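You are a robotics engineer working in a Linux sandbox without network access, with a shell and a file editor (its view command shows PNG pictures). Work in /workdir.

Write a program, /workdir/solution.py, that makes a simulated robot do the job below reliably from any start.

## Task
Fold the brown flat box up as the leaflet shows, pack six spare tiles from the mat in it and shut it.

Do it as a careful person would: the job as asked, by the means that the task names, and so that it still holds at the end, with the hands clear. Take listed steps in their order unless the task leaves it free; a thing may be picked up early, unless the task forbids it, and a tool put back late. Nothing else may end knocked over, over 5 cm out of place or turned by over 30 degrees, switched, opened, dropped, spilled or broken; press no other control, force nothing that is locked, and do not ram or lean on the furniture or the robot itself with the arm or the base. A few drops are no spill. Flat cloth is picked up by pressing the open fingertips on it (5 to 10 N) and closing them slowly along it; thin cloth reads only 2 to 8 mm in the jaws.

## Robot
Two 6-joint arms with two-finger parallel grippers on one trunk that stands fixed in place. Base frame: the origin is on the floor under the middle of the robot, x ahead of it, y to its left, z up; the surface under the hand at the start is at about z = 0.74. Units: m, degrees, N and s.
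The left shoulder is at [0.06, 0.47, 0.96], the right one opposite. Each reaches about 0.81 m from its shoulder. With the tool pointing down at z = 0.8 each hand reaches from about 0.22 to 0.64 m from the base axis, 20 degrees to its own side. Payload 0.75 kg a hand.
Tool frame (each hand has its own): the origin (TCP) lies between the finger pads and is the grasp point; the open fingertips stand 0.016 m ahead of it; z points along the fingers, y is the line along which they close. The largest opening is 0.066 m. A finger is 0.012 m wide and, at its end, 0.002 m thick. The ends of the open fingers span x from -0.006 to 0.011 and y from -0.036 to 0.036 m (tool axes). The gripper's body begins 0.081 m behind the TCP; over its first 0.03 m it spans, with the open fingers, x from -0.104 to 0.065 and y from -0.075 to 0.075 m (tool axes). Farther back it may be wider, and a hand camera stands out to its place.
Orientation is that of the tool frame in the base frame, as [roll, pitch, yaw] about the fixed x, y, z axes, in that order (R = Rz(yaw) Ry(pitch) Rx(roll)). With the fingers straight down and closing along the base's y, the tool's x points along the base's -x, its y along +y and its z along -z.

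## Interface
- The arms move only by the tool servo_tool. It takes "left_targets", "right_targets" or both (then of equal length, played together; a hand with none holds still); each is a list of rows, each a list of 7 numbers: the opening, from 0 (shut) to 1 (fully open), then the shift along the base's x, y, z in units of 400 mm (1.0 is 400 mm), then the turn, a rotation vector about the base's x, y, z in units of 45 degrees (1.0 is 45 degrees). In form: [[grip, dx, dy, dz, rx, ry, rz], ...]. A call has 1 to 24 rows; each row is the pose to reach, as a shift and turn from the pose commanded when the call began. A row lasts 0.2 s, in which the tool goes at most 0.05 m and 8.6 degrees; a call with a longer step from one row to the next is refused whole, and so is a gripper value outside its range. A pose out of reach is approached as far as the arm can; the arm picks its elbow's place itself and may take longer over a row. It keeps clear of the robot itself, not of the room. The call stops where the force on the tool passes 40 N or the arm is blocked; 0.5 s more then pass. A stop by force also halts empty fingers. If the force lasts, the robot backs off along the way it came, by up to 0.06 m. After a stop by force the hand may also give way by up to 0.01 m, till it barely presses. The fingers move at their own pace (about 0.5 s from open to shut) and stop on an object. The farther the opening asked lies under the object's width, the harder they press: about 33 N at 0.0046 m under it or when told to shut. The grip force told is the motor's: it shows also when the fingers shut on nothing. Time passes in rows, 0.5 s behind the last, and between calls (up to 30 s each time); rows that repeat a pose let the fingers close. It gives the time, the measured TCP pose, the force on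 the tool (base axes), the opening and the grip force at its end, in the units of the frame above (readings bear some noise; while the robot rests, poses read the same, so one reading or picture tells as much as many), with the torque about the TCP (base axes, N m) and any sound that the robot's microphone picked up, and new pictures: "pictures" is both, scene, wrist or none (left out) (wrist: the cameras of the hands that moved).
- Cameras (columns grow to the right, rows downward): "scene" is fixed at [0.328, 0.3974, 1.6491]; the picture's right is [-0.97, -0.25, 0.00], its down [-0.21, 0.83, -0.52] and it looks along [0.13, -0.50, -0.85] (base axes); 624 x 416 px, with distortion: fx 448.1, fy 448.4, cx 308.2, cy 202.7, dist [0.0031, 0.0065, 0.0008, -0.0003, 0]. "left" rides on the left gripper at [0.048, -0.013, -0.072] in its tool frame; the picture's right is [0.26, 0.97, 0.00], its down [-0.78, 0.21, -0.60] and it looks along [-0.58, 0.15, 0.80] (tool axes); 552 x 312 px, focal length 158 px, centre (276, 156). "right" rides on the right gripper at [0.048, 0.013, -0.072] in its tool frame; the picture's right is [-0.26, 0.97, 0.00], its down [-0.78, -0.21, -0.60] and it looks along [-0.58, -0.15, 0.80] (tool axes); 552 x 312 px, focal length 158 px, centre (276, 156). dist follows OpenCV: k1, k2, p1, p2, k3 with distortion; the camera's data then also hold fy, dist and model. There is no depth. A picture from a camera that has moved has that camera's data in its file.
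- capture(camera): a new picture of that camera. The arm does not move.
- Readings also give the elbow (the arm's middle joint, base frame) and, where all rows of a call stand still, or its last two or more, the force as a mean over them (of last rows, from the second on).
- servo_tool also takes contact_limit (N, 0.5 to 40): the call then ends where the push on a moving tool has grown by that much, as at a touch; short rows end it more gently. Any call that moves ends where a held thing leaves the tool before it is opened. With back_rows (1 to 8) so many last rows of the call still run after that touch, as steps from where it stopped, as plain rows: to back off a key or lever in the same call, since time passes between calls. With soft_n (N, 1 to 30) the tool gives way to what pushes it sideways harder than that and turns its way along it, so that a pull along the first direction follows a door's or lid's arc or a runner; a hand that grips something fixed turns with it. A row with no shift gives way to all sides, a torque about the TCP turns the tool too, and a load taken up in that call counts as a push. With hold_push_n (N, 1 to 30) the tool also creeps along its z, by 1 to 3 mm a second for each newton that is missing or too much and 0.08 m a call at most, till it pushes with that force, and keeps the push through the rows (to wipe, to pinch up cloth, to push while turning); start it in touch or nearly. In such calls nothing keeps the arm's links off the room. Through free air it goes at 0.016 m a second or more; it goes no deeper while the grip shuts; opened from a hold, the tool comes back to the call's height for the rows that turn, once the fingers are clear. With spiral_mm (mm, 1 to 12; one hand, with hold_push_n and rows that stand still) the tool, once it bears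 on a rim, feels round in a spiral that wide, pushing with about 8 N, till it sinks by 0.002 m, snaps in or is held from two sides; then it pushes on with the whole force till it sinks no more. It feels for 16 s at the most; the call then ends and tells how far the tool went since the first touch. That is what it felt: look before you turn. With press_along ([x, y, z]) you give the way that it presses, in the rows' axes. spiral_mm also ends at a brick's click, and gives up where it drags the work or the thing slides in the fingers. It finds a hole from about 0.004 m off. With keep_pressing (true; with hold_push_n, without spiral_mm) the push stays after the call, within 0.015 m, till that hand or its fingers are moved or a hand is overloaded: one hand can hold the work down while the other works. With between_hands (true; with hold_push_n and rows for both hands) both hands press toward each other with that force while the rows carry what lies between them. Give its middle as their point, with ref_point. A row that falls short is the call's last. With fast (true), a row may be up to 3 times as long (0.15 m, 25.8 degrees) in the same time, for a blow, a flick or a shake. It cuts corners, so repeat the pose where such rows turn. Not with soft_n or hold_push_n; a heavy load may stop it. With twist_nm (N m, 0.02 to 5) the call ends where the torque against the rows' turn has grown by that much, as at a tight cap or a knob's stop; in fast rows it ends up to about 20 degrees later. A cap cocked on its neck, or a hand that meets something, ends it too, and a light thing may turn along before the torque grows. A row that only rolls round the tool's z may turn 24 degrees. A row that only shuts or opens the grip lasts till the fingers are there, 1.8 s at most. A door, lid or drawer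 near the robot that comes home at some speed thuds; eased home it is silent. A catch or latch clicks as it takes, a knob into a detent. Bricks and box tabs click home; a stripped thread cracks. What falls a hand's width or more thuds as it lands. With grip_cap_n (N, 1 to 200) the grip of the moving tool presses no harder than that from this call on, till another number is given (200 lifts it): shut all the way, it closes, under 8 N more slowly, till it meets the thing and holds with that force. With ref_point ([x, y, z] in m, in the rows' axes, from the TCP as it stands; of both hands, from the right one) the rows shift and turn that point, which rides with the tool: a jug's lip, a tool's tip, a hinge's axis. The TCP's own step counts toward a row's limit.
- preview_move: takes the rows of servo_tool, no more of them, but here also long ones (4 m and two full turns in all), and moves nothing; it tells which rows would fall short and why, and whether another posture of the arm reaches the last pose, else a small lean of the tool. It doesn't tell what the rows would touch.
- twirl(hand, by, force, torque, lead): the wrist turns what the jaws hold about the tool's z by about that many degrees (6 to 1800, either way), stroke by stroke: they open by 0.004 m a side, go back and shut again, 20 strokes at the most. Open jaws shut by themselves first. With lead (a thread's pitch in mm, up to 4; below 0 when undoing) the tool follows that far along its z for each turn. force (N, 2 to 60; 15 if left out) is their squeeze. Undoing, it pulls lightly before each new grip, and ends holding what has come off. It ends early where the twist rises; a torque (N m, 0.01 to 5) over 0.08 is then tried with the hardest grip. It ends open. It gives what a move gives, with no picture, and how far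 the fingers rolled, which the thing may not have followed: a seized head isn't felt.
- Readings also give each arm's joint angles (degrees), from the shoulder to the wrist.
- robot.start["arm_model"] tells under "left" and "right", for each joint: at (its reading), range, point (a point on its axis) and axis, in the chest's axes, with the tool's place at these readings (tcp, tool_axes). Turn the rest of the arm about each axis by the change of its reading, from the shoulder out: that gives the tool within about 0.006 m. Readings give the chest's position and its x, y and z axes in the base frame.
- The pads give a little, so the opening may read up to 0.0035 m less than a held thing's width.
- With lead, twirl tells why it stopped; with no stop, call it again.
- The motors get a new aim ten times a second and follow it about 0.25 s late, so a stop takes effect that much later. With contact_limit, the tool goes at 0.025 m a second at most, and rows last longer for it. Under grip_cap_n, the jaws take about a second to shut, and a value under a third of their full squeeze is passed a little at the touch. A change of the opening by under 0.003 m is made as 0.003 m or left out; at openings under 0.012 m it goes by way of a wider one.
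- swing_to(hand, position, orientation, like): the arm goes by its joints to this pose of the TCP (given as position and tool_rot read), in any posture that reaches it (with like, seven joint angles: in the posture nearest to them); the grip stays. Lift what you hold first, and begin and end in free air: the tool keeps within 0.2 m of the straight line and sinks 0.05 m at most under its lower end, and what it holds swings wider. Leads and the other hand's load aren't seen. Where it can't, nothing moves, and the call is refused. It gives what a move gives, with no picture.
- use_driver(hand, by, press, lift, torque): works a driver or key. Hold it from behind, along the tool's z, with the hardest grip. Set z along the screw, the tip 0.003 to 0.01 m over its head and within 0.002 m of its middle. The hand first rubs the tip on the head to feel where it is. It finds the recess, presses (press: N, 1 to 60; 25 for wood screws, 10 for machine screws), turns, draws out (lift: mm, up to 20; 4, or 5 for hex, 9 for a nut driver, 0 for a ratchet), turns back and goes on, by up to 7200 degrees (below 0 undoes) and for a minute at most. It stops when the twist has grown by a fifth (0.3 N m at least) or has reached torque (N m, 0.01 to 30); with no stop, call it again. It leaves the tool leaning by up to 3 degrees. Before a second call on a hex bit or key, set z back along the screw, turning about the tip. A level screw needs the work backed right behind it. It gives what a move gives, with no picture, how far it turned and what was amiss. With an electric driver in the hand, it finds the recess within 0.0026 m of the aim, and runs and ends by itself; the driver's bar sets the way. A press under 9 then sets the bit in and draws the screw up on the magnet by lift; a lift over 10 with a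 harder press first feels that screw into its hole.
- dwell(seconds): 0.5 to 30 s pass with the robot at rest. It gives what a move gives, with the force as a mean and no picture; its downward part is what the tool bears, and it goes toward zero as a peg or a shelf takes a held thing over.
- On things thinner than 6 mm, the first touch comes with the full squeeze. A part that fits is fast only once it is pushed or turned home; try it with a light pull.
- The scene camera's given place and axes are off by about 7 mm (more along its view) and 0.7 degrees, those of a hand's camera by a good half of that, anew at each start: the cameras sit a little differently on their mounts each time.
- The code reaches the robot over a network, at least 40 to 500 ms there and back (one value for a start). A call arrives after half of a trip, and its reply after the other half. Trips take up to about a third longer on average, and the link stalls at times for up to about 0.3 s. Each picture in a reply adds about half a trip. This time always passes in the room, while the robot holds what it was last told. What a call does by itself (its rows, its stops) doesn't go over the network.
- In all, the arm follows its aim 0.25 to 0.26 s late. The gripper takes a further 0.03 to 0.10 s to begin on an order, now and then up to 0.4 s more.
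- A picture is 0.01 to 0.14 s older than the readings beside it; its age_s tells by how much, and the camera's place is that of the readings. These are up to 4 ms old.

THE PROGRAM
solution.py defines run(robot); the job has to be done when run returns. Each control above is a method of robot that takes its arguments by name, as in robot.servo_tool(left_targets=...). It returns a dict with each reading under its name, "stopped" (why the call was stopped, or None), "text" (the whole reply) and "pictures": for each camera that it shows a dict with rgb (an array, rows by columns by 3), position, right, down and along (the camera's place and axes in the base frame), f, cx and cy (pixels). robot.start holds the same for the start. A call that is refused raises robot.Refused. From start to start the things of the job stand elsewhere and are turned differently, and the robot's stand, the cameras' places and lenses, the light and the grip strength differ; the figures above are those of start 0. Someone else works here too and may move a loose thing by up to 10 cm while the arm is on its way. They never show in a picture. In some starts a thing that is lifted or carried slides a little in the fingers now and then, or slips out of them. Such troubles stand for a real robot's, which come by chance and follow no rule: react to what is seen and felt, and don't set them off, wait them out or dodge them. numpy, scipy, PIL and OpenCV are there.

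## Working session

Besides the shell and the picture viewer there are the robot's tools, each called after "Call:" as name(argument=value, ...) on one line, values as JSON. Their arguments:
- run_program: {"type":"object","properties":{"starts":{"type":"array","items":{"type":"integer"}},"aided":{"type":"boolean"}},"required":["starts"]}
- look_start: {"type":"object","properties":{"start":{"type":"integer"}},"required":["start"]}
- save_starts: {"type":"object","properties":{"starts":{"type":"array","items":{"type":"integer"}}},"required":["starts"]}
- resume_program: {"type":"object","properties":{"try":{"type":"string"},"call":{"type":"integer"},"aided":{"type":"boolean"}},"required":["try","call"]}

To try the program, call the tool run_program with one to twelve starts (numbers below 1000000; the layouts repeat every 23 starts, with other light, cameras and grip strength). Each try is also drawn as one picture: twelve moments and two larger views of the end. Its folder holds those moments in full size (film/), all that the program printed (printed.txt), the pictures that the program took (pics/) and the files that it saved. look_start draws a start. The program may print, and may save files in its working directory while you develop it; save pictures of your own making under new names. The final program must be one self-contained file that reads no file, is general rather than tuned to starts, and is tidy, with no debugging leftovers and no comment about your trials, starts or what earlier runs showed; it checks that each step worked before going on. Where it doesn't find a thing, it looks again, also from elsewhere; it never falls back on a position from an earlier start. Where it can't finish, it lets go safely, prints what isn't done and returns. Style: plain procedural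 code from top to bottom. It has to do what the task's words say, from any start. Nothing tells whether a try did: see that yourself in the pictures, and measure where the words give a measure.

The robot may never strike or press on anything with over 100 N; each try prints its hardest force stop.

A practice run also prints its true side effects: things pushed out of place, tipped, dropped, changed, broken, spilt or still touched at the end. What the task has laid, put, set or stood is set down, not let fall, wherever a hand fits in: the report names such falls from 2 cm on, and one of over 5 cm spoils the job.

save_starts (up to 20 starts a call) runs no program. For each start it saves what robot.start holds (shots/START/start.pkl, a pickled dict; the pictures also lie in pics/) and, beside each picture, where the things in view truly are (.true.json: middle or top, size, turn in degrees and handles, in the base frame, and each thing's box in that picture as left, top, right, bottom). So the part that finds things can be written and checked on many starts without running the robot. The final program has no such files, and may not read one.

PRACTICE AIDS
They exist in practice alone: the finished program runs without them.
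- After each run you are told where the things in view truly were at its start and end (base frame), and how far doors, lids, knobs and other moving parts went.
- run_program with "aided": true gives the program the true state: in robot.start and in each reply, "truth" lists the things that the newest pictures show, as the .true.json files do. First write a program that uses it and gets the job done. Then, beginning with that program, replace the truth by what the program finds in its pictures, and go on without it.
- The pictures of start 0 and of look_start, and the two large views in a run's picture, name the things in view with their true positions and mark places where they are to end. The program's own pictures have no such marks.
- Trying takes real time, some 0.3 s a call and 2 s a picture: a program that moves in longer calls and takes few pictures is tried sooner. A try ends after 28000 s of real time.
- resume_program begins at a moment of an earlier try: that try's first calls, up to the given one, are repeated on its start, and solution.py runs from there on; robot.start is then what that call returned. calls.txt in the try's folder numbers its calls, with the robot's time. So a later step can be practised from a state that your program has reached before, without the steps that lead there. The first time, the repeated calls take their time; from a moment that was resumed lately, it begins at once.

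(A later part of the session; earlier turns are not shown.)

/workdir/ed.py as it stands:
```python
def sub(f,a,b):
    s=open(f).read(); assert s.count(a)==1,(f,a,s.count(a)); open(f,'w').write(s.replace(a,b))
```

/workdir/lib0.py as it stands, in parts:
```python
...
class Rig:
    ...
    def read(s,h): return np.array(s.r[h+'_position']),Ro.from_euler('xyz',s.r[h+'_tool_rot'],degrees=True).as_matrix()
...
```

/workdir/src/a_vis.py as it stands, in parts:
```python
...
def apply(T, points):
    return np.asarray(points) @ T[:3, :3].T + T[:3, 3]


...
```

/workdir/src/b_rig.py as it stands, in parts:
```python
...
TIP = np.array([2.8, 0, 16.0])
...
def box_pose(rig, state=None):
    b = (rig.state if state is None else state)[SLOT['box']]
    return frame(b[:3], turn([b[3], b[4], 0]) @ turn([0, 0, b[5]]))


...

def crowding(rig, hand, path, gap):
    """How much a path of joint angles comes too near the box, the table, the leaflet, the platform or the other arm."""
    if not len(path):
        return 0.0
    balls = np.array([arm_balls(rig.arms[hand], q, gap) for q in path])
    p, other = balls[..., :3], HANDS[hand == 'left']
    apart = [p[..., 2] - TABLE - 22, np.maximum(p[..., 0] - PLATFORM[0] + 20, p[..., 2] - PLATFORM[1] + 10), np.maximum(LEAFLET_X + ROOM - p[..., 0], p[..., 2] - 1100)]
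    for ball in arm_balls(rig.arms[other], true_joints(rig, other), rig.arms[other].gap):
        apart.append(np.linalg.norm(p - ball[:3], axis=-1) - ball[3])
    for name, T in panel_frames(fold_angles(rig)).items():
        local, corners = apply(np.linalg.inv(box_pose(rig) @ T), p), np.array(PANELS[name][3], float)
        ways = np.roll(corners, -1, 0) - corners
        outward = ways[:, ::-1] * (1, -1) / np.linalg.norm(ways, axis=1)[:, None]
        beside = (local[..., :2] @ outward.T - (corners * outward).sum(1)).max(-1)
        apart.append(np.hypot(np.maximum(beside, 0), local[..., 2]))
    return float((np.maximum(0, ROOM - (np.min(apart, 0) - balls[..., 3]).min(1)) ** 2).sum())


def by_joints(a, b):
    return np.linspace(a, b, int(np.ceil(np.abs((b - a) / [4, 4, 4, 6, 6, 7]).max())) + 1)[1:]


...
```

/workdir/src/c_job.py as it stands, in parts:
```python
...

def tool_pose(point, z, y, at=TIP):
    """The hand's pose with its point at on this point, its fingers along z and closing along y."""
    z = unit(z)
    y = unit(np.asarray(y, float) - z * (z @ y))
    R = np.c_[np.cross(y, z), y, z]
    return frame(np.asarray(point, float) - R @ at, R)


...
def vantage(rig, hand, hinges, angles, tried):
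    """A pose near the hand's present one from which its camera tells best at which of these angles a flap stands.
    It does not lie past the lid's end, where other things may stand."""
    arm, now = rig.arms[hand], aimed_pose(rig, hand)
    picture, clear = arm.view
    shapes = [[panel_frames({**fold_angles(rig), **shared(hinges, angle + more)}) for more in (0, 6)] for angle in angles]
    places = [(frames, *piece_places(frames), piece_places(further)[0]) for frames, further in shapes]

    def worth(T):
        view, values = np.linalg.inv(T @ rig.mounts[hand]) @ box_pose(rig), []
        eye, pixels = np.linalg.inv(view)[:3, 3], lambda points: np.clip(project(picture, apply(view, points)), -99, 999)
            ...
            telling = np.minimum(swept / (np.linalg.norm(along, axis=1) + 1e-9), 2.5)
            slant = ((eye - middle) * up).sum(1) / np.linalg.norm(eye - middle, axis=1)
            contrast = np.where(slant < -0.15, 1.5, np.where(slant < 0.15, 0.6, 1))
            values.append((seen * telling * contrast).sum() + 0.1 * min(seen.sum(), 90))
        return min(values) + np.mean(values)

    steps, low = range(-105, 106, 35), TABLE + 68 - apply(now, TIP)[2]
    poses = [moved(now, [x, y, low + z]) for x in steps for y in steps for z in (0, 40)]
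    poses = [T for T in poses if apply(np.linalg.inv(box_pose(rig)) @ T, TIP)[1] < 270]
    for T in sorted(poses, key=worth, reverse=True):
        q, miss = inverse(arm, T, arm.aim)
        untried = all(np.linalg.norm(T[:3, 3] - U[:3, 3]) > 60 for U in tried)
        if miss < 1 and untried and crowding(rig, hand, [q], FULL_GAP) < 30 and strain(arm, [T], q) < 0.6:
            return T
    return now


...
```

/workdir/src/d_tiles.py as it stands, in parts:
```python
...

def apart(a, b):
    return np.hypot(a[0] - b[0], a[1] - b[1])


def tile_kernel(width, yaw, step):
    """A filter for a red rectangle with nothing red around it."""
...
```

```bash
cd /workdir; python3 - <<'E'
from ed import sub
sub('src/c_job.py',"    It does not lie past the lid's end, where other things may stand.\"\"\"","    It lies neither past the lid's end, where other things may stand, nor close under the shoulder.\"\"\"")
sub('src/c_job.py',"    poses = [T for T in poses if apply(np.linalg.inv(box_pose(rig)) @ T, TIP)[1] < 270]\n","    poses = [T for T in poses if apply(np.linalg.inv(box_pose(rig)) @ T, TIP)[1] < 270 and apart(T[:2, 3], arm.points[1]) > 190]\n")
sub('src/d_tiles.py',"def apart(a, b):\n    return np.hypot(a[0] - b[0], a[1] - b[1])\n\n\n","")
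sub('src/c_job.py',"def tool_pose(point, z, y, at=TIP):","def apart(a, b):\n    return np.hypot(a[0] - b[0], a[1] - b[1])\n\n\ndef tool_pose(point, z, y, at=TIP):")
s=open('src/b_rig.py').read()
import re
a=s.index('def crowding'); b=s.index('def by_joints')
s=s[:a]+re.sub(r'\bapart\b','rooms',s[a:b])+s[b:]
open('src/b_rig.py','w').write(s)
E
grep -n "apart" src/a_vis.py src/b_rig.py src/e_lid.py src/dev.py; python3 final.py final_v3.py; sed -n 1,300p final_v3.py
```

```text
2079 lines
"""Folds a flat mailer box up, packs six tiles in it and shuts its lid. Lengths are in mm and angles in degrees.

A Kalman filter tracks the box's pose, its fold angles and the errors of the arms and cameras; it is fed by fitting the
box's edges and creases to pictures. The job's steps are listed in STEPS, at the end.
"""
import re
from contextlib import suppress
from types import SimpleNamespace

import cv2
import numpy as np
from scipy.ndimage import gaussian_filter1d
from scipy.spatial.transform import Rotation

# ---------------------------------------------------------------- the box's shape
MM = 0.001
THICK = 3.0


def turn(vector):
    return Rotation.from_rotvec(np.radians(vector)).as_matrix()


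def frame(place=(0, 0, 0), axes=None):
    T = np.eye(4)
    T[:3, 3] = place
    if axes is not None:
        T[:3, :3] = axes
    return T


def given_frame(position, axes):
    """A frame from the robot's way of giving it: a position in metres and three axes."""
    return frame(np.array(position) / MM, Rotation.from_matrix(np.array(axes).T).as_matrix())


def apply(T, points):
    return np.asarray(points) @ T[:3, :3].T + T[:3, 3]


def mirrored(half):
    return half + [(-x, y) for x, y in half[::-1]]


# name: parent, hinge point, hinge axis, outline on the flat blank. The box's y points to its lid.
# 'fear' and 'bear' are a side's front and back ear; R and L are right and left.
PANELS = {
    'base': (None, None, None, mirrored([(101.5, -74), (101.5, 74)])),
    'front': ('base', (0, -74), (-1, 0), mirrored([(101.5, -117.2), (101.5, -74)])),
    'rim': ('front', (0, -117.2), (-1, 0), mirrored([(97.5, -124), (97.5, -117.2)])),
    'inner': ('rim', (0, -124), (-1, 0), mirrored([(95.5, -165), (97.5, -124)])),
    'back': ('base', (0, 74), (1, 0), mirrored([(101.5, 74), (101.5, 117.3)])),
    'lid': ('back', (0, 117.3), (1, 0), mirrored([(96.9, 117.3), (96.9, 255.3)])),
    'tuck': ('lid', (0, 255.3), (1, 0), mirrored([(93, 255.3), (81, 289.5)])),
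}
for _s, _n in ((1, 'R'), (-1, 'L')):
    for _k, _p, _at, _ax, _o in (
            ('side', 'base', (101.5, 0), (0, -_s), [(101.5, -70.7), (145, -70.7), (145, 70.7), (101.5, 70.7)]),
            ('fear', 'side' + _n, (124, -70.7), (-1, 0),
             [(104.7, -125), (133, -125), (142, -107), (142, -70.7), (104.7, -70.7)]),
            ('bear', 'side' + _n, (124, 70.7), (1, 0),
             [(105, 70.7), (143.5, 70.7), (143.5, 101), (133, 120.5), (105, 120.5)]),
            ('wing', 'lid', (96.9, 186), (0, -_s),
             [(96.9, 123), (105, 126.5), (115, 137), (124.5, 152), (130, 163), (130, 235), (96.9, 249)])):
        PANELS[_k + _n] = (_p, (_s * _at[0], _at[1]), _ax, [(_s * x, y) for x, y in _o][::_s])
NAMES = list(PANELS)


def panel_frames(angles):
    """Each panel's frame in the box frame (mm; origin on the table under the middle of the base)."""
    out = {}
    for name, (parent, at, axis, _) in PANELS.items():
        if parent is None:
            out[name] = frame((0, 0, THICK / 2))
        else:
            R = turn(np.array([*axis, 0.0]) * angles.get(name, 0.0))
            out[name] = out[parent] @ frame(np.array([*at, 0]) - R @ [*at, 0], R)
    return out


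def on_hinge(name, point):
    parent, at, axis, outline = PANELS[name]
    if parent is None:
        return False
    along = np.array(outline) @ axis
    off = (np.array(outline) - at) @ (axis[1], -axis[0])
    span = along[np.abs(off) < 0.1]
    return abs((point - at) @ (axis[1], -axis[0])) < 0.1 and span.min() <= point @ axis <= span.max()


def build_pieces(length=14.0):
    """Cuts the outlines into short pieces: rows of panel, is a crease, middle (x, y), way (x, y) and half length."""
    rows = []
    for index, (name, (parent, at, axis, outline)) in enumerate(PANELS.items()):
        corners = np.array(outline, float)
        for a, b in zip(corners, np.roll(corners, -1, 0)):
            size = np.linalg.norm(b - a)
            count = int(round(size / length))
            for k in range(count):
                middle = a + (b - a) * (k + 0.5) / count
                if any(on_hinge(c, middle) for c in PANELS if PANELS[c][0] == name):
                    continue
                way = (b - a) / size
                rows.append([index, on_hinge(name, middle), *middle, *way, 0.4 * size / count])
    return np.array(rows)


PIECES = build_pieces()


# ---------------------------------------------------------------- pictures
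def project(picture, local):
    """Pixels of points given in the camera's frame."""
    depth = np.maximum(local[..., 2], 1e-3)
    x, y = local[..., 0] / depth, local[..., 1] / depth
    if picture.get('dist') is not None:
        k1, k2, p1, p2, k3 = picture['dist']
        r = np.minimum(x * x + y * y, 2.0)
        s = 1 + k1 * r + k2 * r * r + k3 * r ** 3
        x, y = x * s + 2 * p1 * x * y + p2 * (r + 2 * x * x), y * s + p1 * (r + 2 * y * y) + 2 * p2 * x * y
    return np.stack([picture['cx'] + picture['f'] * x, picture['cy'] + picture.get('fy', picture['f']) * y], -1) - 0.5


def camera_frame(picture):
    return given_frame(picture['position'], [picture['right'], picture['down'], picture['along']])


def clear_of_robot(picture):
    """Where the picture shows something other than the black robot."""
    soft = cv2.GaussianBlur(picture['rgb'].astype(np.float32), (0, 0), 1.2) + 3
    grey, warmth = soft.mean(2), np.log(soft[..., 0] / soft[..., 2])
    dark = ((grey < 0.45 * np.percentile(grey, 85))
            & (warmth < min(np.median(warmth[grey < np.percentile(grey, 12)]), 0.45) + 0.2))
    block = np.ones((7, 7), np.uint8)
    return cv2.dilate(cv2.morphologyEx(dark.astype(np.uint8), cv2.MORPH_OPEN, block), block) == 0


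def redness(picture):
    """About 0.45 on tiles, -0.3 on the mat and 0 elsewhere; then where the picture is clear of the robot."""
    L = np.log(cv2.GaussianBlur(picture['rgb'].astype(np.float32), (0, 0), 0.8) + 12)
    red, clear = L[..., 0] - 1.5 * L[..., 1] + 0.5 * L[..., 2], clear_of_robot(picture)
    return np.dstack([red - np.median(red[clear]), clear]).astype(np.float32)


def prepare(picture):
    """Log colours, then where neither the robot nor a tile is in the way."""
    red = redness(picture)
    tiles = cv2.morphologyEx((red[..., 0] > 0.25).astype(np.uint8), cv2.MORPH_OPEN, np.ones((3, 3), np.uint8))
    free = red[..., 1] * (cv2.dilate(tiles, np.ones((7, 7), np.uint8)) == 0)
    return np.dstack([np.log(picture['rgb'] + 10.0), free]).astype(np.float32)


def hidden(points, eye, frames):
    """Which points (box frame) lie behind a panel as seen from the eye."""
    out = np.zeros(len(points), bool)
    for name, T in frames.items():
        back = np.linalg.inv(T)
        p, e = apply(back, points), apply(back, eye)
        crossing = (p[:, 2] * e[2] < 0) & (np.abs(p[:, 2]) > 2.2)
        hit = p[:, :2] + (e[:2] - p[:, :2]) * (p[:, 2] / np.where(crossing, p[:, 2] - e[2], 1))[:, None]
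        corners = np.array(PANELS[name][3], float)
        ways = np.roll(corners, -1, 0) - corners
        ways /= np.linalg.norm(ways, axis=1)[:, None]
        inside = ways[:, 0] * (hit[:, None, 1] - corners[:, 1]) - ways[:, 1] * (hit[:, None, 0] - corners[:, 0])
        out |= crossing & (inside > -2).all(1)
    return out


def piece_places(frames):
    """Each piece's middle, its way and its panel's normal in the box frame."""
    T = np.array([frames[n] for n in NAMES])[PIECES[:, 0].astype(int)]
    middle, way = (np.einsum('nij,nj->ni', T[:, :3, :2], flat) for flat in (PIECES[:, 2:4], PIECES[:, 4:6]))
    return middle + T[:, :3, 3], way, T[:, :3, 2]


def line_evidence(picture, image, view, angles, panels, reach):
    """For each visible piece of a crease or edge: how much the picture looks like it, at offsets across it."""
    frames = panel_frames(angles)
    eye = np.linalg.inv(view)[:3, 3]
    index, crease, flat = PIECES[:, 0].astype(int), PIECES[:, 1] > 0, np.pad(PIECES[:, 2:4], ((0, 0), (0, 1)))
    middle, way, up = piece_places(frames)
    outward = np.cross(way, up)
    sight = eye - middle
    distance = np.linalg.norm(sight, axis=1)
    sight /= distance[:, None]
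    facing = np.sign((sight * up).sum(1))
    pixels = lambda p: project(picture, apply(view, p))
    centre = pixels(middle)
    along = pixels(middle + way) - centre
    across = along[:, ::-1] * (1, -1) / np.maximum(np.linalg.norm(along, axis=1), 1e-9)[:, None]
    spread = ((pixels(middle + outward) - centre) * across).sum(1)
    across *= np.where(spread < 0, -1, 1)[:, None]
    spread = np.abs(spread)
    rim = np.abs(((pixels(middle + up) - centre) * across).sum(1)) * THICK * ((sight * outward).sum(1) > 0)
    band = ~crease & (rim > 0.8)
    flat[:, 2] = np.where(band, 0, facing * THICK / 2)
    middle = middle + up * flat[:, 2:]
    centre = pixels(middle)
    depth = apply(view, middle)[:, 2]
    height, width = image.shape[:2]
    keep = ((depth > 15) & (centre > 3).all(1) & (centre < (width - 4, height - 4)).all(1)
            & ~hidden(middle, eye, frames) & np.isin(NAMES, panels)[index] & (band | (spread > 0.25)))
    step = np.maximum(0.5, 0.5 * picture['f'] / np.maximum(depth, 15))
    half = int(reach / 0.5) + 12
    offsets = np.arange(-half, half + 1)
    grid = (centre[keep, None, None]
            + along[keep, None, None] * (PIECES[keep, 6, None] * np.linspace(-1, 1, 9))[:, None, :, None]
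            + across[keep, None, None] * (step[keep, None] * offsets)[:, :, None, None]).astype(np.float32)
    if not keep.any():
        return None
    strips = cv2.remap(image, grid.reshape(len(grid), -1, 2), None, cv2.INTER_LINEAR).reshape(len(grid), -1, 9, 4)
    bent = np.array([abs(angles.get(n, 0)) > 12 for n in NAMES])[index]
    scores = []
    for samples, is_crease, is_bent, is_band, px, wide, thick in zip(strips, crease[keep], bent[keep], band[keep],
                                                                     step[keep], spread[keep], rim[keep]):
        strip, grain = samples.mean(1), samples[..., :3].mean(2).std(1)
        grey = strip[:, :3].mean(1)
        sigma = max(0.9 / px, 1.0)
        score = np.linalg.norm(gaussian_filter1d(strip[:, :3], sigma, axis=0, order=1), axis=1) * sigma / 0.08
        if is_crease:
            sigma = max(1.9 * wide, 1.0) / px
            score = np.maximum(gaussian_filter1d(grey, sigma, order=2, truncate=6) * sigma ** 2 / 0.02,
                               is_bent * 0.6 * score)
        elif is_band:
            sigma = max(0.5 * thick, 0.8) / px
            score = gaussian_filter1d(grey - 1.5 * grain, sigma, order=2, truncate=6) * sigma ** 2 / 0.1
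        seen = cv2.erode(strip[:, 3:], np.ones((2 * int(2 * sigma) + 1, 1), np.uint8))[:, 0] > 0.99
        score = np.maximum(score, 0)
        scores.append(np.where(seen, score / np.sqrt(1 + score ** 2), np.nan))
    return dict(index=index[keep], flat=flat[keep], centre=centre[keep], across=across[keep], step=step[keep],
                score=np.array(scores), offsets=offsets)


def piece_offsets(picture, view, angles, found):
    """How many steps across its line each piece lies from where its evidence was sampled."""
    frames = panel_frames(angles)
    T = np.array([view @ frames[n] for n in NAMES])[found['index']]
    local = np.einsum('nij,nj->ni', T[:, :3, :3], found['flat']) + T[:, :3, 3]
    return ((project(picture, local) - found['centre']) * found['across']).sum(1) / found['step']


def fit_lines(picture, image, model, panels, covariance, reach=24.0):
    """The parameters at which model(parameters) = (view, angles) suits the picture best.
    Their prior has zero mean and this covariance."""
    count = len(covariance)
    prior = np.linalg.inv(covariance)
    x = np.zeros(count)
    rng = np.random.default_rng(0)
    for stage, span in enumerate((reach, min(reach, 10.0), 4.0)):
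        found = line_evidence(picture, image, *model(x), panels, span)
        if found is None:
            return None
        steps = 0.02 * np.sqrt(np.diag(covariance))
        J = np.array([piece_offsets(picture, *model(x + e), found) / e.sum() for e in np.diag(steps)]).T
        offsets, seen = found['offsets'], ~np.isnan(found['score'])
        score = np.where(seen, found['score'], 0.15)
        rows = np.arange(len(J))
        tries = np.zeros((1, count))
        for blur in ((7, 5, 3, 2), (4, 2.5, 1.5), (1.5, 1))[stage]:
            smooth = gaussian_filter1d(score, blur, axis=1, mode='constant', cval=0.15)
            smooth = smooth - gaussian_filter1d(score, 3 * blur + 4, axis=1, mode='constant', cval=0.15) * 0.7
            local = np.linalg.inv(prior + J.T @ J / len(J) * count / (2.0 * blur) ** 2)
            if stage == 0 and len(tries) == 1:
                tries = rng.multivariate_normal(-x, 1.5 * covariance, 4000)
            for _ in range(3):
                parents = tries[rng.integers(len(tries), size=1200)]
                scatter = rng.multivariate_normal(np.zeros(count), local, 1200) * rng.uniform(0.2, 1, (1200, 1))
                tries = np.vstack([tries, parents + scatter])
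                at = np.clip(np.rint(tries @ J.T).astype(int) - offsets[0], 0, len(offsets) - 1)
                value = smooth[rows, at].sum(1) - 0.12 * np.einsum('ni,ij,nj->n', tries + x, prior, tries + x)
                tries = tries[np.argsort(-value)[:40 if stage == 0 else 12]]
        dx = tries[0]
        if stage == 2:
            for width in (3, 2.5, 2, 2):
                belief = np.where(seen, score, 0) ** 4 * np.exp(-0.5 * ((offsets - (J @ dx)[:, None]) / width) ** 2)
                mass = belief.sum(1)
                peak = (belief * offsets).sum(1) / (mass + 1e-9)
                weight = mass / (mass + 0.15) / 1.5 ** 2
                information = (J.T * weight) @ J
                dx = np.linalg.solve(prior + information, (J.T * weight) @ peak - prior @ x)
        x = x + dx
    at = np.clip(np.rint(J @ dx).astype(int) - offsets[0], 0, len(offsets) - 1)
    usable = seen[rows, at]
    return dict(x=x, spread=np.linalg.inv(prior + information), used=int(usable.sum()), index=found['index'],
                quality=float(score[rows, at][usable].mean()) if usable.any() else 0.0,
                hit=np.where(usable, score[rows, at], np.nan))


# ---------------------------------------------------------------- arms
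HANDS = ('left', 'right')
JOINTS = [0, 1, 3, 4, 5, 6]
FULL_GAP = 66.0
TABLE = 740.0
TIP = np.array([2.8, 0, 16.0])
DOWN = np.diag([-1.0, 1, -1])
# How far the tool trails its command: per joint by friction, by the hand's weight and by chance, then a fixed offset.
TRAIL = {'left': [0.18, 1.35, 0.55, 0.17, 0.22, 0.17, 0, -0.2, -0.1, -0.7, 0, 0] + [0] * 6 + [0, 0, -5, -0.4, 0.9, 0],
         'right': [0.2, 1.05, 0.5, 0.2, 0.25, 0.3, 0, -0.3, -0.1, -0.65, 0, 0] + [0] * 6 + [0, 0, -11, 1.3, 0.9, 0]}
TRAIL_SPREAD = np.array([0.04, 0.15, 0.08, 0.05, 0.05, 0.06, 0, 0.2, 0.2, 0.2, 0.4, 0]
                        + [0.08, 0.2, 0.25, 0.2, 0.2, 0.2] + [1.5, 1.5, 4, 0.3, 0.3, 0.3])
```

```bash
cd /workdir; cp final_v3.py solution.py; python3 -c "import solution"; cp -r src src_bak_102; grep -n "print(" solution.py; grep -nE "open\(|pickle|truth|#dev" solution.py
```

```text
2077:            print('Not done: %s (%s).' % (', '.join(name for name, *_ in STEPS[index:]), amiss))
```

Call:
run_program(starts=[223,224,225,226,227,228,229,230,231,232,233,234])

```text
start 223: the program ran to its end; ended at 1862 s after 1070 calls; force stops 0; side effects: none; picture: runs/102_start223/film.png
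truly, at the start (base frame, m): brown flat box middle [0.344, -0.164, 0.741], turned -86.0 degrees; spare tile middle [0.39, 0.254, 0.757], turned 122.0 degrees; brown flat box inside top [0.345, -0.164, 0.743], turned -86.0 degrees; spare tile middle [0.349, 0.142, 0.757], turned 112.0 degrees; spare tile middle [0.426, 0.178, 0.757], turned 117.0 degrees; spare tile middle [0.313, 0.217, 0.757], turned 110.0 degrees; spare tile middle [0.467, 0.29, 0.757], turned 109.0 degrees; spare tile middle [0.503, 0.214, 0.757], turned 119.0 degrees; brown flat box left side middle [0.335, -0.041, 0.741], turned to 0.0 degrees (shut 90.0, open 0.0); brown flat box left back ear middle [0.43, -0.035, 0.741], turned to 0.0 degrees (shut 90.0, open 0.0); mat middle [0.408, 0.216, 0.744], turned 115.0 degrees; brown flat box left front ear middle [0.238, -0.048, 0.741], turned to -0.0 degrees (shut 90.0, open 0.0); brown flat box back wall middle [0.439, -0.158, 0.741], turned to -0.0 degrees (shut 90.0, open 0.0); brown flat box front wall middle [0.248, -0.171, 0.741], turned to -0.0 degrees (shut 90.0, open 0.0); brown flat box left lid wing middle [0.525, -0.038, 0.741], turned to 0.0 degrees (shut 90.0, open 0.0); brown flat box wall top middle [0.223, -0.172, 0.741], turned to -0.0 degrees (shut 90.0, open 0.0)
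truly, at the end (base frame, m): brown flat box inside top [0.348, -0.173, 0.743], turned -140.0 degrees; brown flat box right lid wing middle [0.274, -0.238, 0.765], turned to 87.5 degrees (shut 90.0, open 0.0); brown flat box right side middle [0.269, -0.238, 0.763], turned to 89.4 degrees (shut 90.0, open 0.0); mat middle [0.408, 0.216, 0.744], turned 115.0 degrees; brown flat box back wall middle [0.395, -0.228, 0.763], turned to 90.1 degrees (shut 90.0, open 0.0); brown flat box lid middle [0.35, -0.176, 0.781], turned to 92.6 degrees (shut 90.0, open 0.0); brown flat box wall top middle [0.301, -0.118, 0.784], turned to 91.4 degrees (shut 90.0, open 0.0); brown flat box lid flap middle [0.305, -0.123, 0.761], turned to 87.6 degrees (shut 90.0, open 0.0); brown flat box inner wall middle [0.303, -0.121, 0.763], turned to 87.7 degrees (shut 90.0, open 0.0); brown flat box front wall middle [0.298, -0.115, 0.763], turned to 89.3 degrees (shut 90.0, open 0.0); brown flat box left side middle [0.424, -0.106, 0.763], turned to 89.4 degrees (shut 90.0, open 0.0); orange work t-shirt middle [0.512, -0.719, 0.784], its own corners (two of the hem, then the upper outer ends) [[0.52, -0.812, 0.743], [0.494, -0.708, 0.742], [0.641, -0.799, 0.752], [0.453, -0.787, 0.741]], the middle of its top edge [0.544, -0.608, 0.745], 12% lying open
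truly, parts that move: brown flat box left side turns from 90 (shut) to 0 (open) degrees: 0 at the start, 0 to 139.6 on the way, 89.4 at the end; brown flat box left back ear turns from 90 (shut) to 0 (open) degrees: 0 at the start, -6.9 to 154.8 on the way, 89.6 at the end; brown flat box left front ear turns from 90 (shut) to 0 (open) degrees: -0 at the start, -6.8 to 156 on the way, 89.5 at the end; brown flat box back wall turns from 90 (shut) to 0 (open) degrees: -0 at the start, -0.5 to 90.6 on the way, 90.1 at the end; brown flat box front wall turns from 90 (shut) to 0 (open) degrees: -0 at the start, -0.8 to 92.4 on the way, 89.3 at the end; brown flat box left lid wing turns from 90 (shut) to 0 (open) degrees: 0 at the start, 0 to 120 on the way, 87.5 at the end; brown flat box wall top turns from 90 (shut) to 0 (open) degrees: -0 at the start, -0.2 to 109.3 on the way, 91.4 at the end; brown flat box right side turns from 90 (shut) to 0 (open) degrees: 0 at the start, 0 to 140.7 on the way, 89.4 at the end

start 224: the program ran to its end; ended at 1997 s after 1066 calls; force stops 0; side effects: none; picture: runs/102_start224/film.png
truly, at the start (base frame, m): brown flat box middle [0.373, -0.13, 0.741], turned -95.0 degrees; spare tile middle [0.373, 0.157, 0.757], turned 130.0 degrees; brown flat box inside top [0.375, -0.131, 0.743], turned -95.0 degrees; spare tile middle [0.493, 0.158, 0.757], turned 137.0 degrees; spare tile middle [0.553, 0.219, 0.757], turned 139.0 degrees; spare tile middle [0.433, 0.098, 0.757], turned 132.0 degrees; spare tile middle [0.433, 0.217, 0.757], turned 142.0 degrees; spare tile middle [0.493, 0.278, 0.757], turned 129.0 degrees; brown flat box left side middle [0.383, -0.008, 0.741], turned to 0.0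 degrees (shut 90.0, open 0.0); brown flat box front wall middle [0.277, -0.122, 0.741], turned to -0.0 degrees (shut 90.0, open 0.0); brown flat box left front ear middle [0.286, 0.0, 0.741], turned to -0.0 degrees (shut 90.0, open 0.0); brown flat box wall top middle [0.253, -0.12, 0.741], turned to -0.0 degrees (shut 90.0, open 0.0); brown flat box inner wall middle [0.228, -0.118, 0.741], turned to 0.0 degrees (shut 90.0, open 0.0); brown flat box back wall middle [0.468, -0.138, 0.741], turned to -0.0 degrees (shut 90.0, open 0.0); brown flat box left back ear middle [0.478, -0.016, 0.741], turned to 0.0 degrees (shut 90.0, open 0.0); brown flat box right side middle [0.363, -0.253, 0.741], turned to 0.0 degrees (shut 90.0, open 0.0)
truly, at the end (base frame, m): brown flat box inside top [0.353, -0.169, 0.743], turned -141.0 degrees; brown flat box right lid wing middle [0.277, -0.232, 0.765], turned to 87.4 degrees (shut 90.0, open 0.0); brown flat box right side middle [0.272, -0.232, 0.763], turned to 89.4 degrees (shut 90.0, open 0.0); brown flat box back wall middle [0.398, -0.226, 0.763], turned to 90.2 degrees (shut 90.0, open 0.0); mat middle [0.463, 0.188, 0.744], turned 135.0 degrees; brown flat box lid middle [0.355, -0.172, 0.781], turned to 92.5 degrees (shut 90.0, open 0.0); brown flat box wall top middle [0.307, -0.113, 0.784], turned to 92.2 degrees (shut 90.0, open 0.0); brown flat box lid flap middle [0.312, -0.118, 0.761], turned to 87.7 degrees (shut 90.0, open 0.0); brown flat box inner wall middle [0.309, -0.116, 0.763], turned to 86.9 degrees (shut 90.0, open 0.0); brown flat box front wall middle [0.305, -0.11, 0.763], turned to 89.3 degrees (shut 90.0, open 0.0); brown flat box left side middle [0.431, -0.104, 0.763], turned to 89.4 degrees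 (shut 90.0, open 0.0); orange work t-shirt middle [0.562, -0.719, 0.784], its own corners (two of the hem, then the upper outer ends) [[0.57, -0.812, 0.743], [0.544, -0.708, 0.742], [0.691, -0.799, 0.752], [0.503, -0.787, 0.741]], the middle of its top edge [0.594, -0.608, 0.745], 12% lying open
truly, parts that move: brown flat box left side turns from 90 (shut) to 0 (open) degrees: 0 at the start, 0 to 139.4 on the way, 89.4 at the end; brown flat box front wall turns from 90 (shut) to 0 (open) degrees: -0 at the start, -0.8 to 89.9 on the way, 89.3 at the end; brown flat box left front ear turns from 90 (shut) to 0 (open) degrees: -0 at the start, -6.5 to 155.5 on the way, 89.5 at the end; brown flat box wall top turns from 90 (shut) to 0 (open) degrees: -0 at the start, -0.2 to 114.3 on the way, 92.2 at the end; brown flat box inner wall turns from 90 (shut) to 0 (open) degrees: 0 at the start, -4.1 to 108.3 on the way, 86.9 at the end; brown flat box back wall turns from 90 (shut) to 0 (open) degrees: -0 at the start, -0.2 to 90.6 on the way, 90.2 at the end; brown flat box left back ear turns from 90 (shut) to 0 (open) degrees: 0 at the start, -6.6 to 155.8 on the way, 89.7 at the end; brown flat box right side turns from 90 (shut) to 0 (open) degrees: 0 at the start, 0 to 143.7 on the way, 89.4 at the end

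start 225: the program ran to its end; ended at 1849 s after 1160 calls; force stops 1, the hardest at 40 N; side effects: none; picture: runs/102_start225/film.png
truly, at the start (base frame, m): brown flat box middle [0.379, -0.144, 0.741], turned -96.0 degrees; spare tile middle [0.334, 0.159, 0.757], turned 7.0 degrees; brown flat box inside top [0.381, -0.144, 0.743], turned -96.0 degrees; spare tile middle [0.409, 0.333, 0.757], turned -2.0 degrees; spare tile middle [0.414, 0.248, 0.757], turned 10.0 degrees; spare tile middle [0.418, 0.163, 0.757], turned -3.0 degrees; spare tile middle [0.33, 0.244, 0.757], turned 5.0 degrees; spare tile middle [0.325, 0.329, 0.757], turned 0.0 degrees; mat middle [0.372, 0.246, 0.744], turned 3.0 degrees; brown flat box left front ear middle [0.293, -0.012, 0.741], turned to -0.0 degrees (shut 90.0, open 0.0); brown flat box front wall middle [0.284, -0.134, 0.741], turned to -0.0 degrees (shut 90.0, open 0.0); brown flat box wall top middle [0.259, -0.132, 0.741], turned to -0.0 degrees (shut 90.0, open 0.0); brown flat box inner wall middle [0.235, -0.13, 0.741], turned to 0.0 degrees (shut 90.0, open 0.0); brown flat box left side middle [0.391, -0.021, 0.741], turned to 0.0 degrees (shut 90.0, open 0.0); brown flat box left back ear middle [0.485, -0.03, 0.741], turned to 0.0 degrees (shut 90.0, open 0.0); brown flat box right front ear middle [0.27, -0.257, 0.741], turned to -0.0 degrees (shut 90.0, open 0.0)
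truly, at the end (base frame, m): brown flat box inside top [0.341, -0.15, 0.743], turned -144.0 degrees; mat middle [0.372, 0.246, 0.744], turned 3.0 degrees; brown flat box right lid wing middle [0.263, -0.209, 0.765], turned to 87.5 degrees (shut 90.0, open 0.0); brown flat box right side middle [0.258, -0.209, 0.763], turned to 89.4 degrees (shut 90.0, open 0.0); brown flat box back wall middle [0.384, -0.209, 0.763], turned to 90.1 degrees (shut 90.0, open 0.0); brown flat box lid middle [0.343, -0.153, 0.781], turned to 92.6 degrees (shut 90.0, open 0.0); brown flat box wall top middle [0.298, -0.092, 0.785], turned to 90.2 degrees (shut 90.0, open 0.0); brown flat box lid flap middle [0.302, -0.098, 0.761], turned to 87.6 degrees (shut 90.0, open 0.0); brown flat box inner wall middle [0.3, -0.095, 0.763], turned to 88.8 degrees (shut 90.0, open 0.0); brown flat box front wall middle [0.296, -0.089, 0.763], turned to 89.3 degrees (shut 90.0, open 0.0); brown flat box left lid wing middle [0.42, -0.094, 0.765], turned to 87.4 degrees (shut 90.0, open 0.0); brown flat box left side middle [0.422, -0.089, 0.763], turned to 89.4 degrees (shut 90.0, open 0.0); orange work t-shirt middle [0.562, -0.719, 0.784], its own corners (two of the hem, then the upper outer ends) [[0.57, -0.812, 0.743], [0.544, -0.708, 0.742], [0.691, -0.799, 0.752], [0.503, -0.787, 0.741]], the middle of its top edge [0.594, -0.608, 0.745], 12% lying open
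truly, parts that move: brown flat box left front ear turns from 90 (shut) to 0 (open) degrees: -0 at the start, -6.1 to 154.4 on the way, 89.5 at the end; brown flat box front wall turns from 90 (shut) to 0 (open) degrees: -0 at the start, -1.5 to 90.7 on the way, 89.3 at the end; brown flat box wall top turns from 90 (shut) to 0 (open) degrees: -0 at the start, -0.2 to 108.6 on the way, 90.2 at the end; brown flat box inner wall turns from 90 (shut) to 0 (open) degrees: 0 at the start, -3.9 to 107.5 on the way, 88.8 at the end; brown flat box left side turns from 90 (shut) to 0 (open) degrees: 0 at the start, 0 to 139.1 on the way, 89.4 at the end; brown flat box left back ear turns from 90 (shut) to 0 (open) degrees: 0 at the start, -6.2 to 155.9 on the way, 89.6 at the end; brown flat box right front ear turns from 90 (shut) to 0 (open) degrees: -0 at the start, -13.9 to 159.2 on the way, 89.5 at the end; brown flat box right side turns from 90 (shut) to 0 (open) degrees: 0 at the start, 0 to 141.7 on the way, 89.4 at the end

start 226: the program ran to its end; ended at 1712 s after 1035 calls; force stops 0; side effects: none; picture: runs/102_start226/film.png
truly, at the start (base frame, m): brown flat box middle [0.405, -0.041, 0.741], turned -161.0 degrees; spare tile middle [0.488, 0.224, 0.757], turned 106.0 degrees; brown flat box inside top [0.406, -0.043, 0.743], turned -161.0 degrees; spare tile middle [0.322, 0.188, 0.757], turned 99.0 degrees; spare tile middle [0.405, 0.206, 0.757], turned 104.0 degrees; spare tile middle [0.304, 0.27, 0.757], turned 97.0 degrees; spare tile middle [0.387, 0.288, 0.757], turned 109.0 degrees; spare tile middle [0.47, 0.306, 0.757], turned 96.0 degrees; mat middle [0.396, 0.247, 0.744], turned 102.0 degrees; brown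 flat box front wall middle [0.374, 0.049, 0.741], turned to -0.0 degrees (shut 90.0, open 0.0); brown flat box right side middle [0.289, -0.081, 0.741], turned to 0.0 degrees (shut 90.0, open 0.0); brown flat box wall top middle [0.366, 0.073, 0.741], turned to -0.0 degrees (shut 90.0, open 0.0); brown flat box right front ear middle [0.257, 0.011, 0.741], turned to -0.0 degrees (shut 90.0, open 0.0); brown flat box inner wall middle [0.358, 0.096, 0.741], turned to 0.0 degrees (shut 90.0, open 0.0); brown flat box back wall middle [0.436, -0.132, 0.741], turned to -0.0 degrees (shut 90.0, open 0.0); brown flat box right back ear middle [0.32, -0.171, 0.741], turned to 0.0 degrees (shut 90.0, open 0.0)
truly, at the end (base frame, m): brown flat box inside top [0.351, -0.167, 0.743], turned -141.0 degrees; brown flat box right lid wing middle [0.276, -0.23, 0.765], turned to 87.4 degrees (shut 90.0, open 0.0); brown flat box right side middle [0.271, -0.23, 0.763], turned to 89.4 degrees (shut 90.0, open 0.0); mat middle [0.396, 0.247, 0.744], turned 102.0 degrees; brown flat box back wall middle [0.396, -0.224, 0.763], turned to 89.8 degrees (shut 90.0, open 0.0); brown flat box lid middle [0.353, -0.17, 0.781], turned to 93.0 degrees (shut 90.0, open 0.0); brown flat box wall top middle [0.306, -0.111, 0.784], turned to 92.0 degrees (shut 90.0, open 0.0); brown flat box lid flap middle [0.31, -0.116, 0.761], turned to 87.1 degrees (shut 90.0, open 0.0); brown flat box inner wall middle [0.308, -0.114, 0.763], turned to 87.0 degrees (shut 90.0, open 0.0); brown flat box front wall middle [0.303, -0.108, 0.763], turned to 89.3 degrees (shut 90.0, open 0.0); orange work t-shirt middle [0.512, -0.617, 0.782], its own corners (two of the hem, then the upper outer ends) [[0.52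, -0.712, 0.743], [0.494, -0.608, 0.742], [0.643, -0.697, 0.752], [0.453, -0.687, 0.741]], the middle of its top edge [0.544, -0.508, 0.745], 12% lying open; brown flat box left side middle [0.429, -0.102, 0.763], turned to 89.7 degrees (shut 90.0, open 0.0)
truly, parts that move: brown flat box front wall turns from 90 (shut) to 0 (open) degrees: -0 at the start, -1.7 to 91 on the way, 89.3 at the end; brown flat box right side turns from 90 (shut) to 0 (open) degrees: 0 at the start, 0 to 140.8 on the way, 89.4 at the end; brown flat box wall top turns from 90 (shut) to 0 (open) degrees: -0 at the start, -0.1 to 109.4 on the way, 92 at the end; brown flat box right front ear turns from 90 (shut) to 0 (open) degrees: -0 at the start, -13.2 to 157.8 on the way, 89.5 at the end; brown flat box inner wall turns from 90 (shut) to 0 (open) degrees: 0 at the start, -4.6 to 108.4 on the way, 87 at the end; brown flat box back wall turns from 90 (shut) to 0 (open) degrees: -0 at the start, -0.4 to 90.6 on the way, 89.8 at the end; brown flat box right back ear turns from 90 (shut) to 0 (open) degrees: 0 at the start, -13.1 to 158.6 on the way, 89.5 at the end; brown flat box left front ear turns from 90 (shut) to 0 (open) degrees: -0 at the start, -7.3 to 160.5 on the way, 89.5 at the end

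start 227: the program ran to its end; ended at 2000 s after 982 calls; force stops 0; side effects: none; picture: runs/102_start227/film.png
truly, at the start (base frame, m): brown flat box middle [0.332, -0.088, 0.741], turned 176.0 degrees; spare tile middle [0.38, 0.284, 0.757], turned 119.0 degrees; brown flat box inside top [0.331, -0.09, 0.743], turned 176.0 degrees; spare tile middle [0.333, 0.174, 0.757], turned 109.0 degrees; spare tile middle [0.459, 0.316, 0.757], turned 106.0 degrees; spare tile middle [0.412, 0.206, 0.757], turned 114.0 degrees; spare tile middle [0.302, 0.252, 0.757], turned 107.0 degrees; spare tile middle [0.491, 0.238, 0.757], turned 116.0 degrees; brown flat box front wall middle [0.338, 0.007, 0.741], turned to -0.0 degrees (shut 90.0, open 0.0); brown flat box wall top middle [0.339, 0.032, 0.741], turned to -0.0 degrees (shut 90.0, open 0.0); brown flat box inner wall middle [0.341, 0.057, 0.741], turned to 0.0 degrees (shut 90.0, open 0.0); brown flat box left front ear middle [0.461, 0.002, 0.741], turned to -0.0 degrees (shut 90.0, open 0.0); mat middle [0.396, 0.245, 0.744], turned 112.0 degrees; brown flat box left side middle [0.454, -0.096, 0.741], turned to 0.0 degrees (shut 90.0, open 0.0); brown flat box right side middle [0.209, -0.08, 0.741], turned to 0.0 degrees (shut 90.0, open 0.0); brown flat box back wall middle [0.325, -0.184, 0.741], turned to -0.0 degrees (shut 90.0, open 0.0)
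truly, at the end (base frame, m): brown flat box inside top [0.345, -0.173, 0.743], turned -144.0 degrees; brown flat box right lid wing middle [0.267, -0.232, 0.765], turned to 87.5 degrees (shut 90.0, open 0.0); brown flat box right side middle [0.262, -0.232, 0.763], turned to 89.6 degrees (shut 90.0, open 0.0); mat middle [0.396, 0.245, 0.744], turned 112.0 degrees; brown flat box back wall middle [0.388, -0.232, 0.763], turned to 89.8 degrees (shut 90.0, open 0.0); brown flat box lid middle [0.347, -0.176, 0.781], turned to 93.0 degrees (shut 90.0, open 0.0); brown flat box wall top middle [0.302, -0.115, 0.784], turned to 93.6 degrees (shut 90.0, open 0.0); brown flat box lid flap middle [0.307, -0.121, 0.761], turned to 87.1 degrees (shut 90.0, open 0.0); brown flat box inner wall middle [0.304, -0.118, 0.763], turned to 85.4 degrees (shut 90.0, open 0.0); brown flat box front wall middle [0.3, -0.112, 0.763], turned to 89.3 degrees (shut 90.0, open 0.0); brown flat box left side middle [0.426, -0.112, 0.763], turned to 89.6 degrees (shut 90.0, open 0.0); orange work t-shirt middle [0.511, -0.667, 0.782], its own corners (two of the hem, then the upper outer ends) [[0.52, -0.762, 0.743], [0.494, -0.658, 0.742], [0.642, -0.748, 0.752], [0.453, -0.737, 0.741]], the middle of its top edge [0.544, -0.558, 0.745], 12% lying open
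truly, parts that move: brown flat box front wall turns from 90 (shut) to 0 (open) degrees: -0 at the start, -0.8 to 89.9 on the way, 89.3 at the end; brown flat box wall top turns from 90 (shut) to 0 (open) degrees: -0 at the start, -0.2 to 111.9 on the way, 93.6 at the end; brown flat box inner wall turns from 90 (shut) to 0 (open) degrees: 0 at the start, -4.7 to 108.1 on the way, 85.4 at the end; brown flat box left front ear turns from 90 (shut) to 0 (open) degrees: -0 at the start, -12.1 to 156.3 on the way, 89.5 at the end; brown flat box left side turns from 90 (shut) to 0 (open) degrees: 0 at the start, 0 to 140.3 on the way, 89.6 at the end; brown flat box right side turns from 90 (shut) to 0 (open) degrees: 0 at the start, 0 to 147.9 on the way, 89.6 at the end; brown flat box back wall turns from 90 (shut) to 0 (open) degrees: -0 at the start, -0.4 to 89.8 on the way, 89.8 at the end; brown flat box lid turns from 90 (shut) to 0 (open) degrees: 0 at the start, 0 to 93 on the way, 93 at the end

start 228: the program ran to its end; ended at 1820 s after 1021 calls; force stops 1, the hardest at 40 N; side effects: none; picture: runs/102_start228/film.png
truly, at the start (base frame, m): brown flat box middle [0.443, -0.14, 0.741], turned 166.0 degrees; spare tile middle [0.372, 0.229, 0.757], turned 79.0 degrees; brown flat box inside top [0.443, -0.142, 0.743], turned 166.0 degrees; spare tile middle [0.541, 0.212, 0.757], turned 78.0 degrees; spare tile middle [0.363, 0.146, 0.757], turned 81.0 degrees; spare tile middle [0.448, 0.137, 0.757], turned 86.0 degrees; spare tile middle [0.532, 0.128, 0.757], turned 88.0 degrees; spare tile middle [0.456, 0.22, 0.757], turned 91.0 degrees; brown flat box right side middle [0.323, -0.11, 0.741], turned to 0.0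 degrees (shut 90.0, open 0.0); brown flat box right front ear middle [0.347, -0.015, 0.741], turned to -0.0 degrees (shut 90.0, open 0.0); brown flat box right back ear middle [0.301, -0.202, 0.741], turned to 0.0 degrees (shut 90.0, open 0.0); brown flat box front wall middle [0.466, -0.047, 0.741], turned to -0.0 degrees (shut 90.0, open 0.0); brown flat box wall top middle [0.472, -0.023, 0.741], turned to -0.0 degrees (shut 90.0, open 0.0); brown flat box inner wall middle [0.478, 0.001, 0.741], turned to 0.0 degrees (shut 90.0, open 0.0); brown flat box back wall middle [0.42, -0.233, 0.741], turned to -0.0 degrees (shut 90.0, open 0.0); brown flat box right lid wing middle [0.287, -0.296, 0.741], turned to 0.0 degrees (shut 90.0, open 0.0)
truly, at the end (base frame, m): brown flat box inside top [0.346, -0.161, 0.743], turned -144.0 degrees; brown flat box right lid wing middle [0.268, -0.22, 0.765], turned to 87.4 degrees (shut 90.0, open 0.0); brown flat box right side middle [0.263, -0.22, 0.763], turned to 89.4 degrees (shut 90.0, open 0.0); brown flat box back wall middle [0.389, -0.22, 0.763], turned to 89.8 degrees (shut 90.0, open 0.0); mat middle [0.452, 0.179, 0.744], turned 84.0 degrees; brown flat box lid middle [0.348, -0.164, 0.781], turned to 92.9 degrees (shut 90.0, open 0.0); brown flat box wall top middle [0.303, -0.103, 0.784], turned to 92.4 degrees (shut 90.0, open 0.0); brown flat box lid flap middle [0.307, -0.109, 0.761], turned to 87.2 degrees (shut 90.0, open 0.0); brown flat box inner wall middle [0.305, -0.106, 0.763], turned to 86.7 degrees (shut 90.0, open 0.0); brown flat box front wall middle [0.301, -0.1, 0.763], turned to 89.3 degrees (shut 90.0, open 0.0); brown flat box left side middle [0.427, -0.1, 0.763], turned to 89.4 degrees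 (shut 90.0, open 0.0); orange work t-shirt middle [0.562, -0.719, 0.784], its own corners (two of the hem, then the upper outer ends) [[0.57, -0.812, 0.743], [0.544, -0.708, 0.742], [0.691, -0.799, 0.752], [0.503, -0.787, 0.741]], the middle of its top edge [0.594, -0.608, 0.745], 12% lying open
truly, parts that move: brown flat box right side turns from 90 (shut) to 0 (open) degrees: 0 at the start, 0 to 141.8 on the way, 89.4 at the end; brown flat box right front ear turns from 90 (shut) to 0 (open) degrees: -0 at the start, -15.7 to 158.4 on the way, 89.5 at the end; brown flat box right back ear turns from 90 (shut) to 0 (open) degrees: 0 at the start, -15.7 to 157.2 on the way, 89.5 at the end; brown flat box front wall turns from 90 (shut) to 0 (open) degrees: -0 at the start, -1.5 to 91.9 on the way, 89.3 at the end; brown flat box wall top turns from 90 (shut) to 0 (open) degrees: -0 at the start, -0.1 to 107.7 on the way, 92.4 at the end; brown flat box inner wall turns from 90 (shut) to 0 (open) degrees: 0 at the start, -4.1 to 107.3 on the way, 86.7 at the end; brown flat box back wall turns from 90 (shut) to 0 (open) degrees: -0 at the start, -0.6 to 90.6 on the way, 89.8 at the end; brown flat box right lid wing turns from 90 (shut) to 0 (open) degrees: 0 at the start, 0 to 118.1 on the way, 87.4 at the end

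start 229: the program ran to its end; ended at 1977 s after 1224 calls; force stops 0; side effects: none; picture: runs/102_start229/film.png
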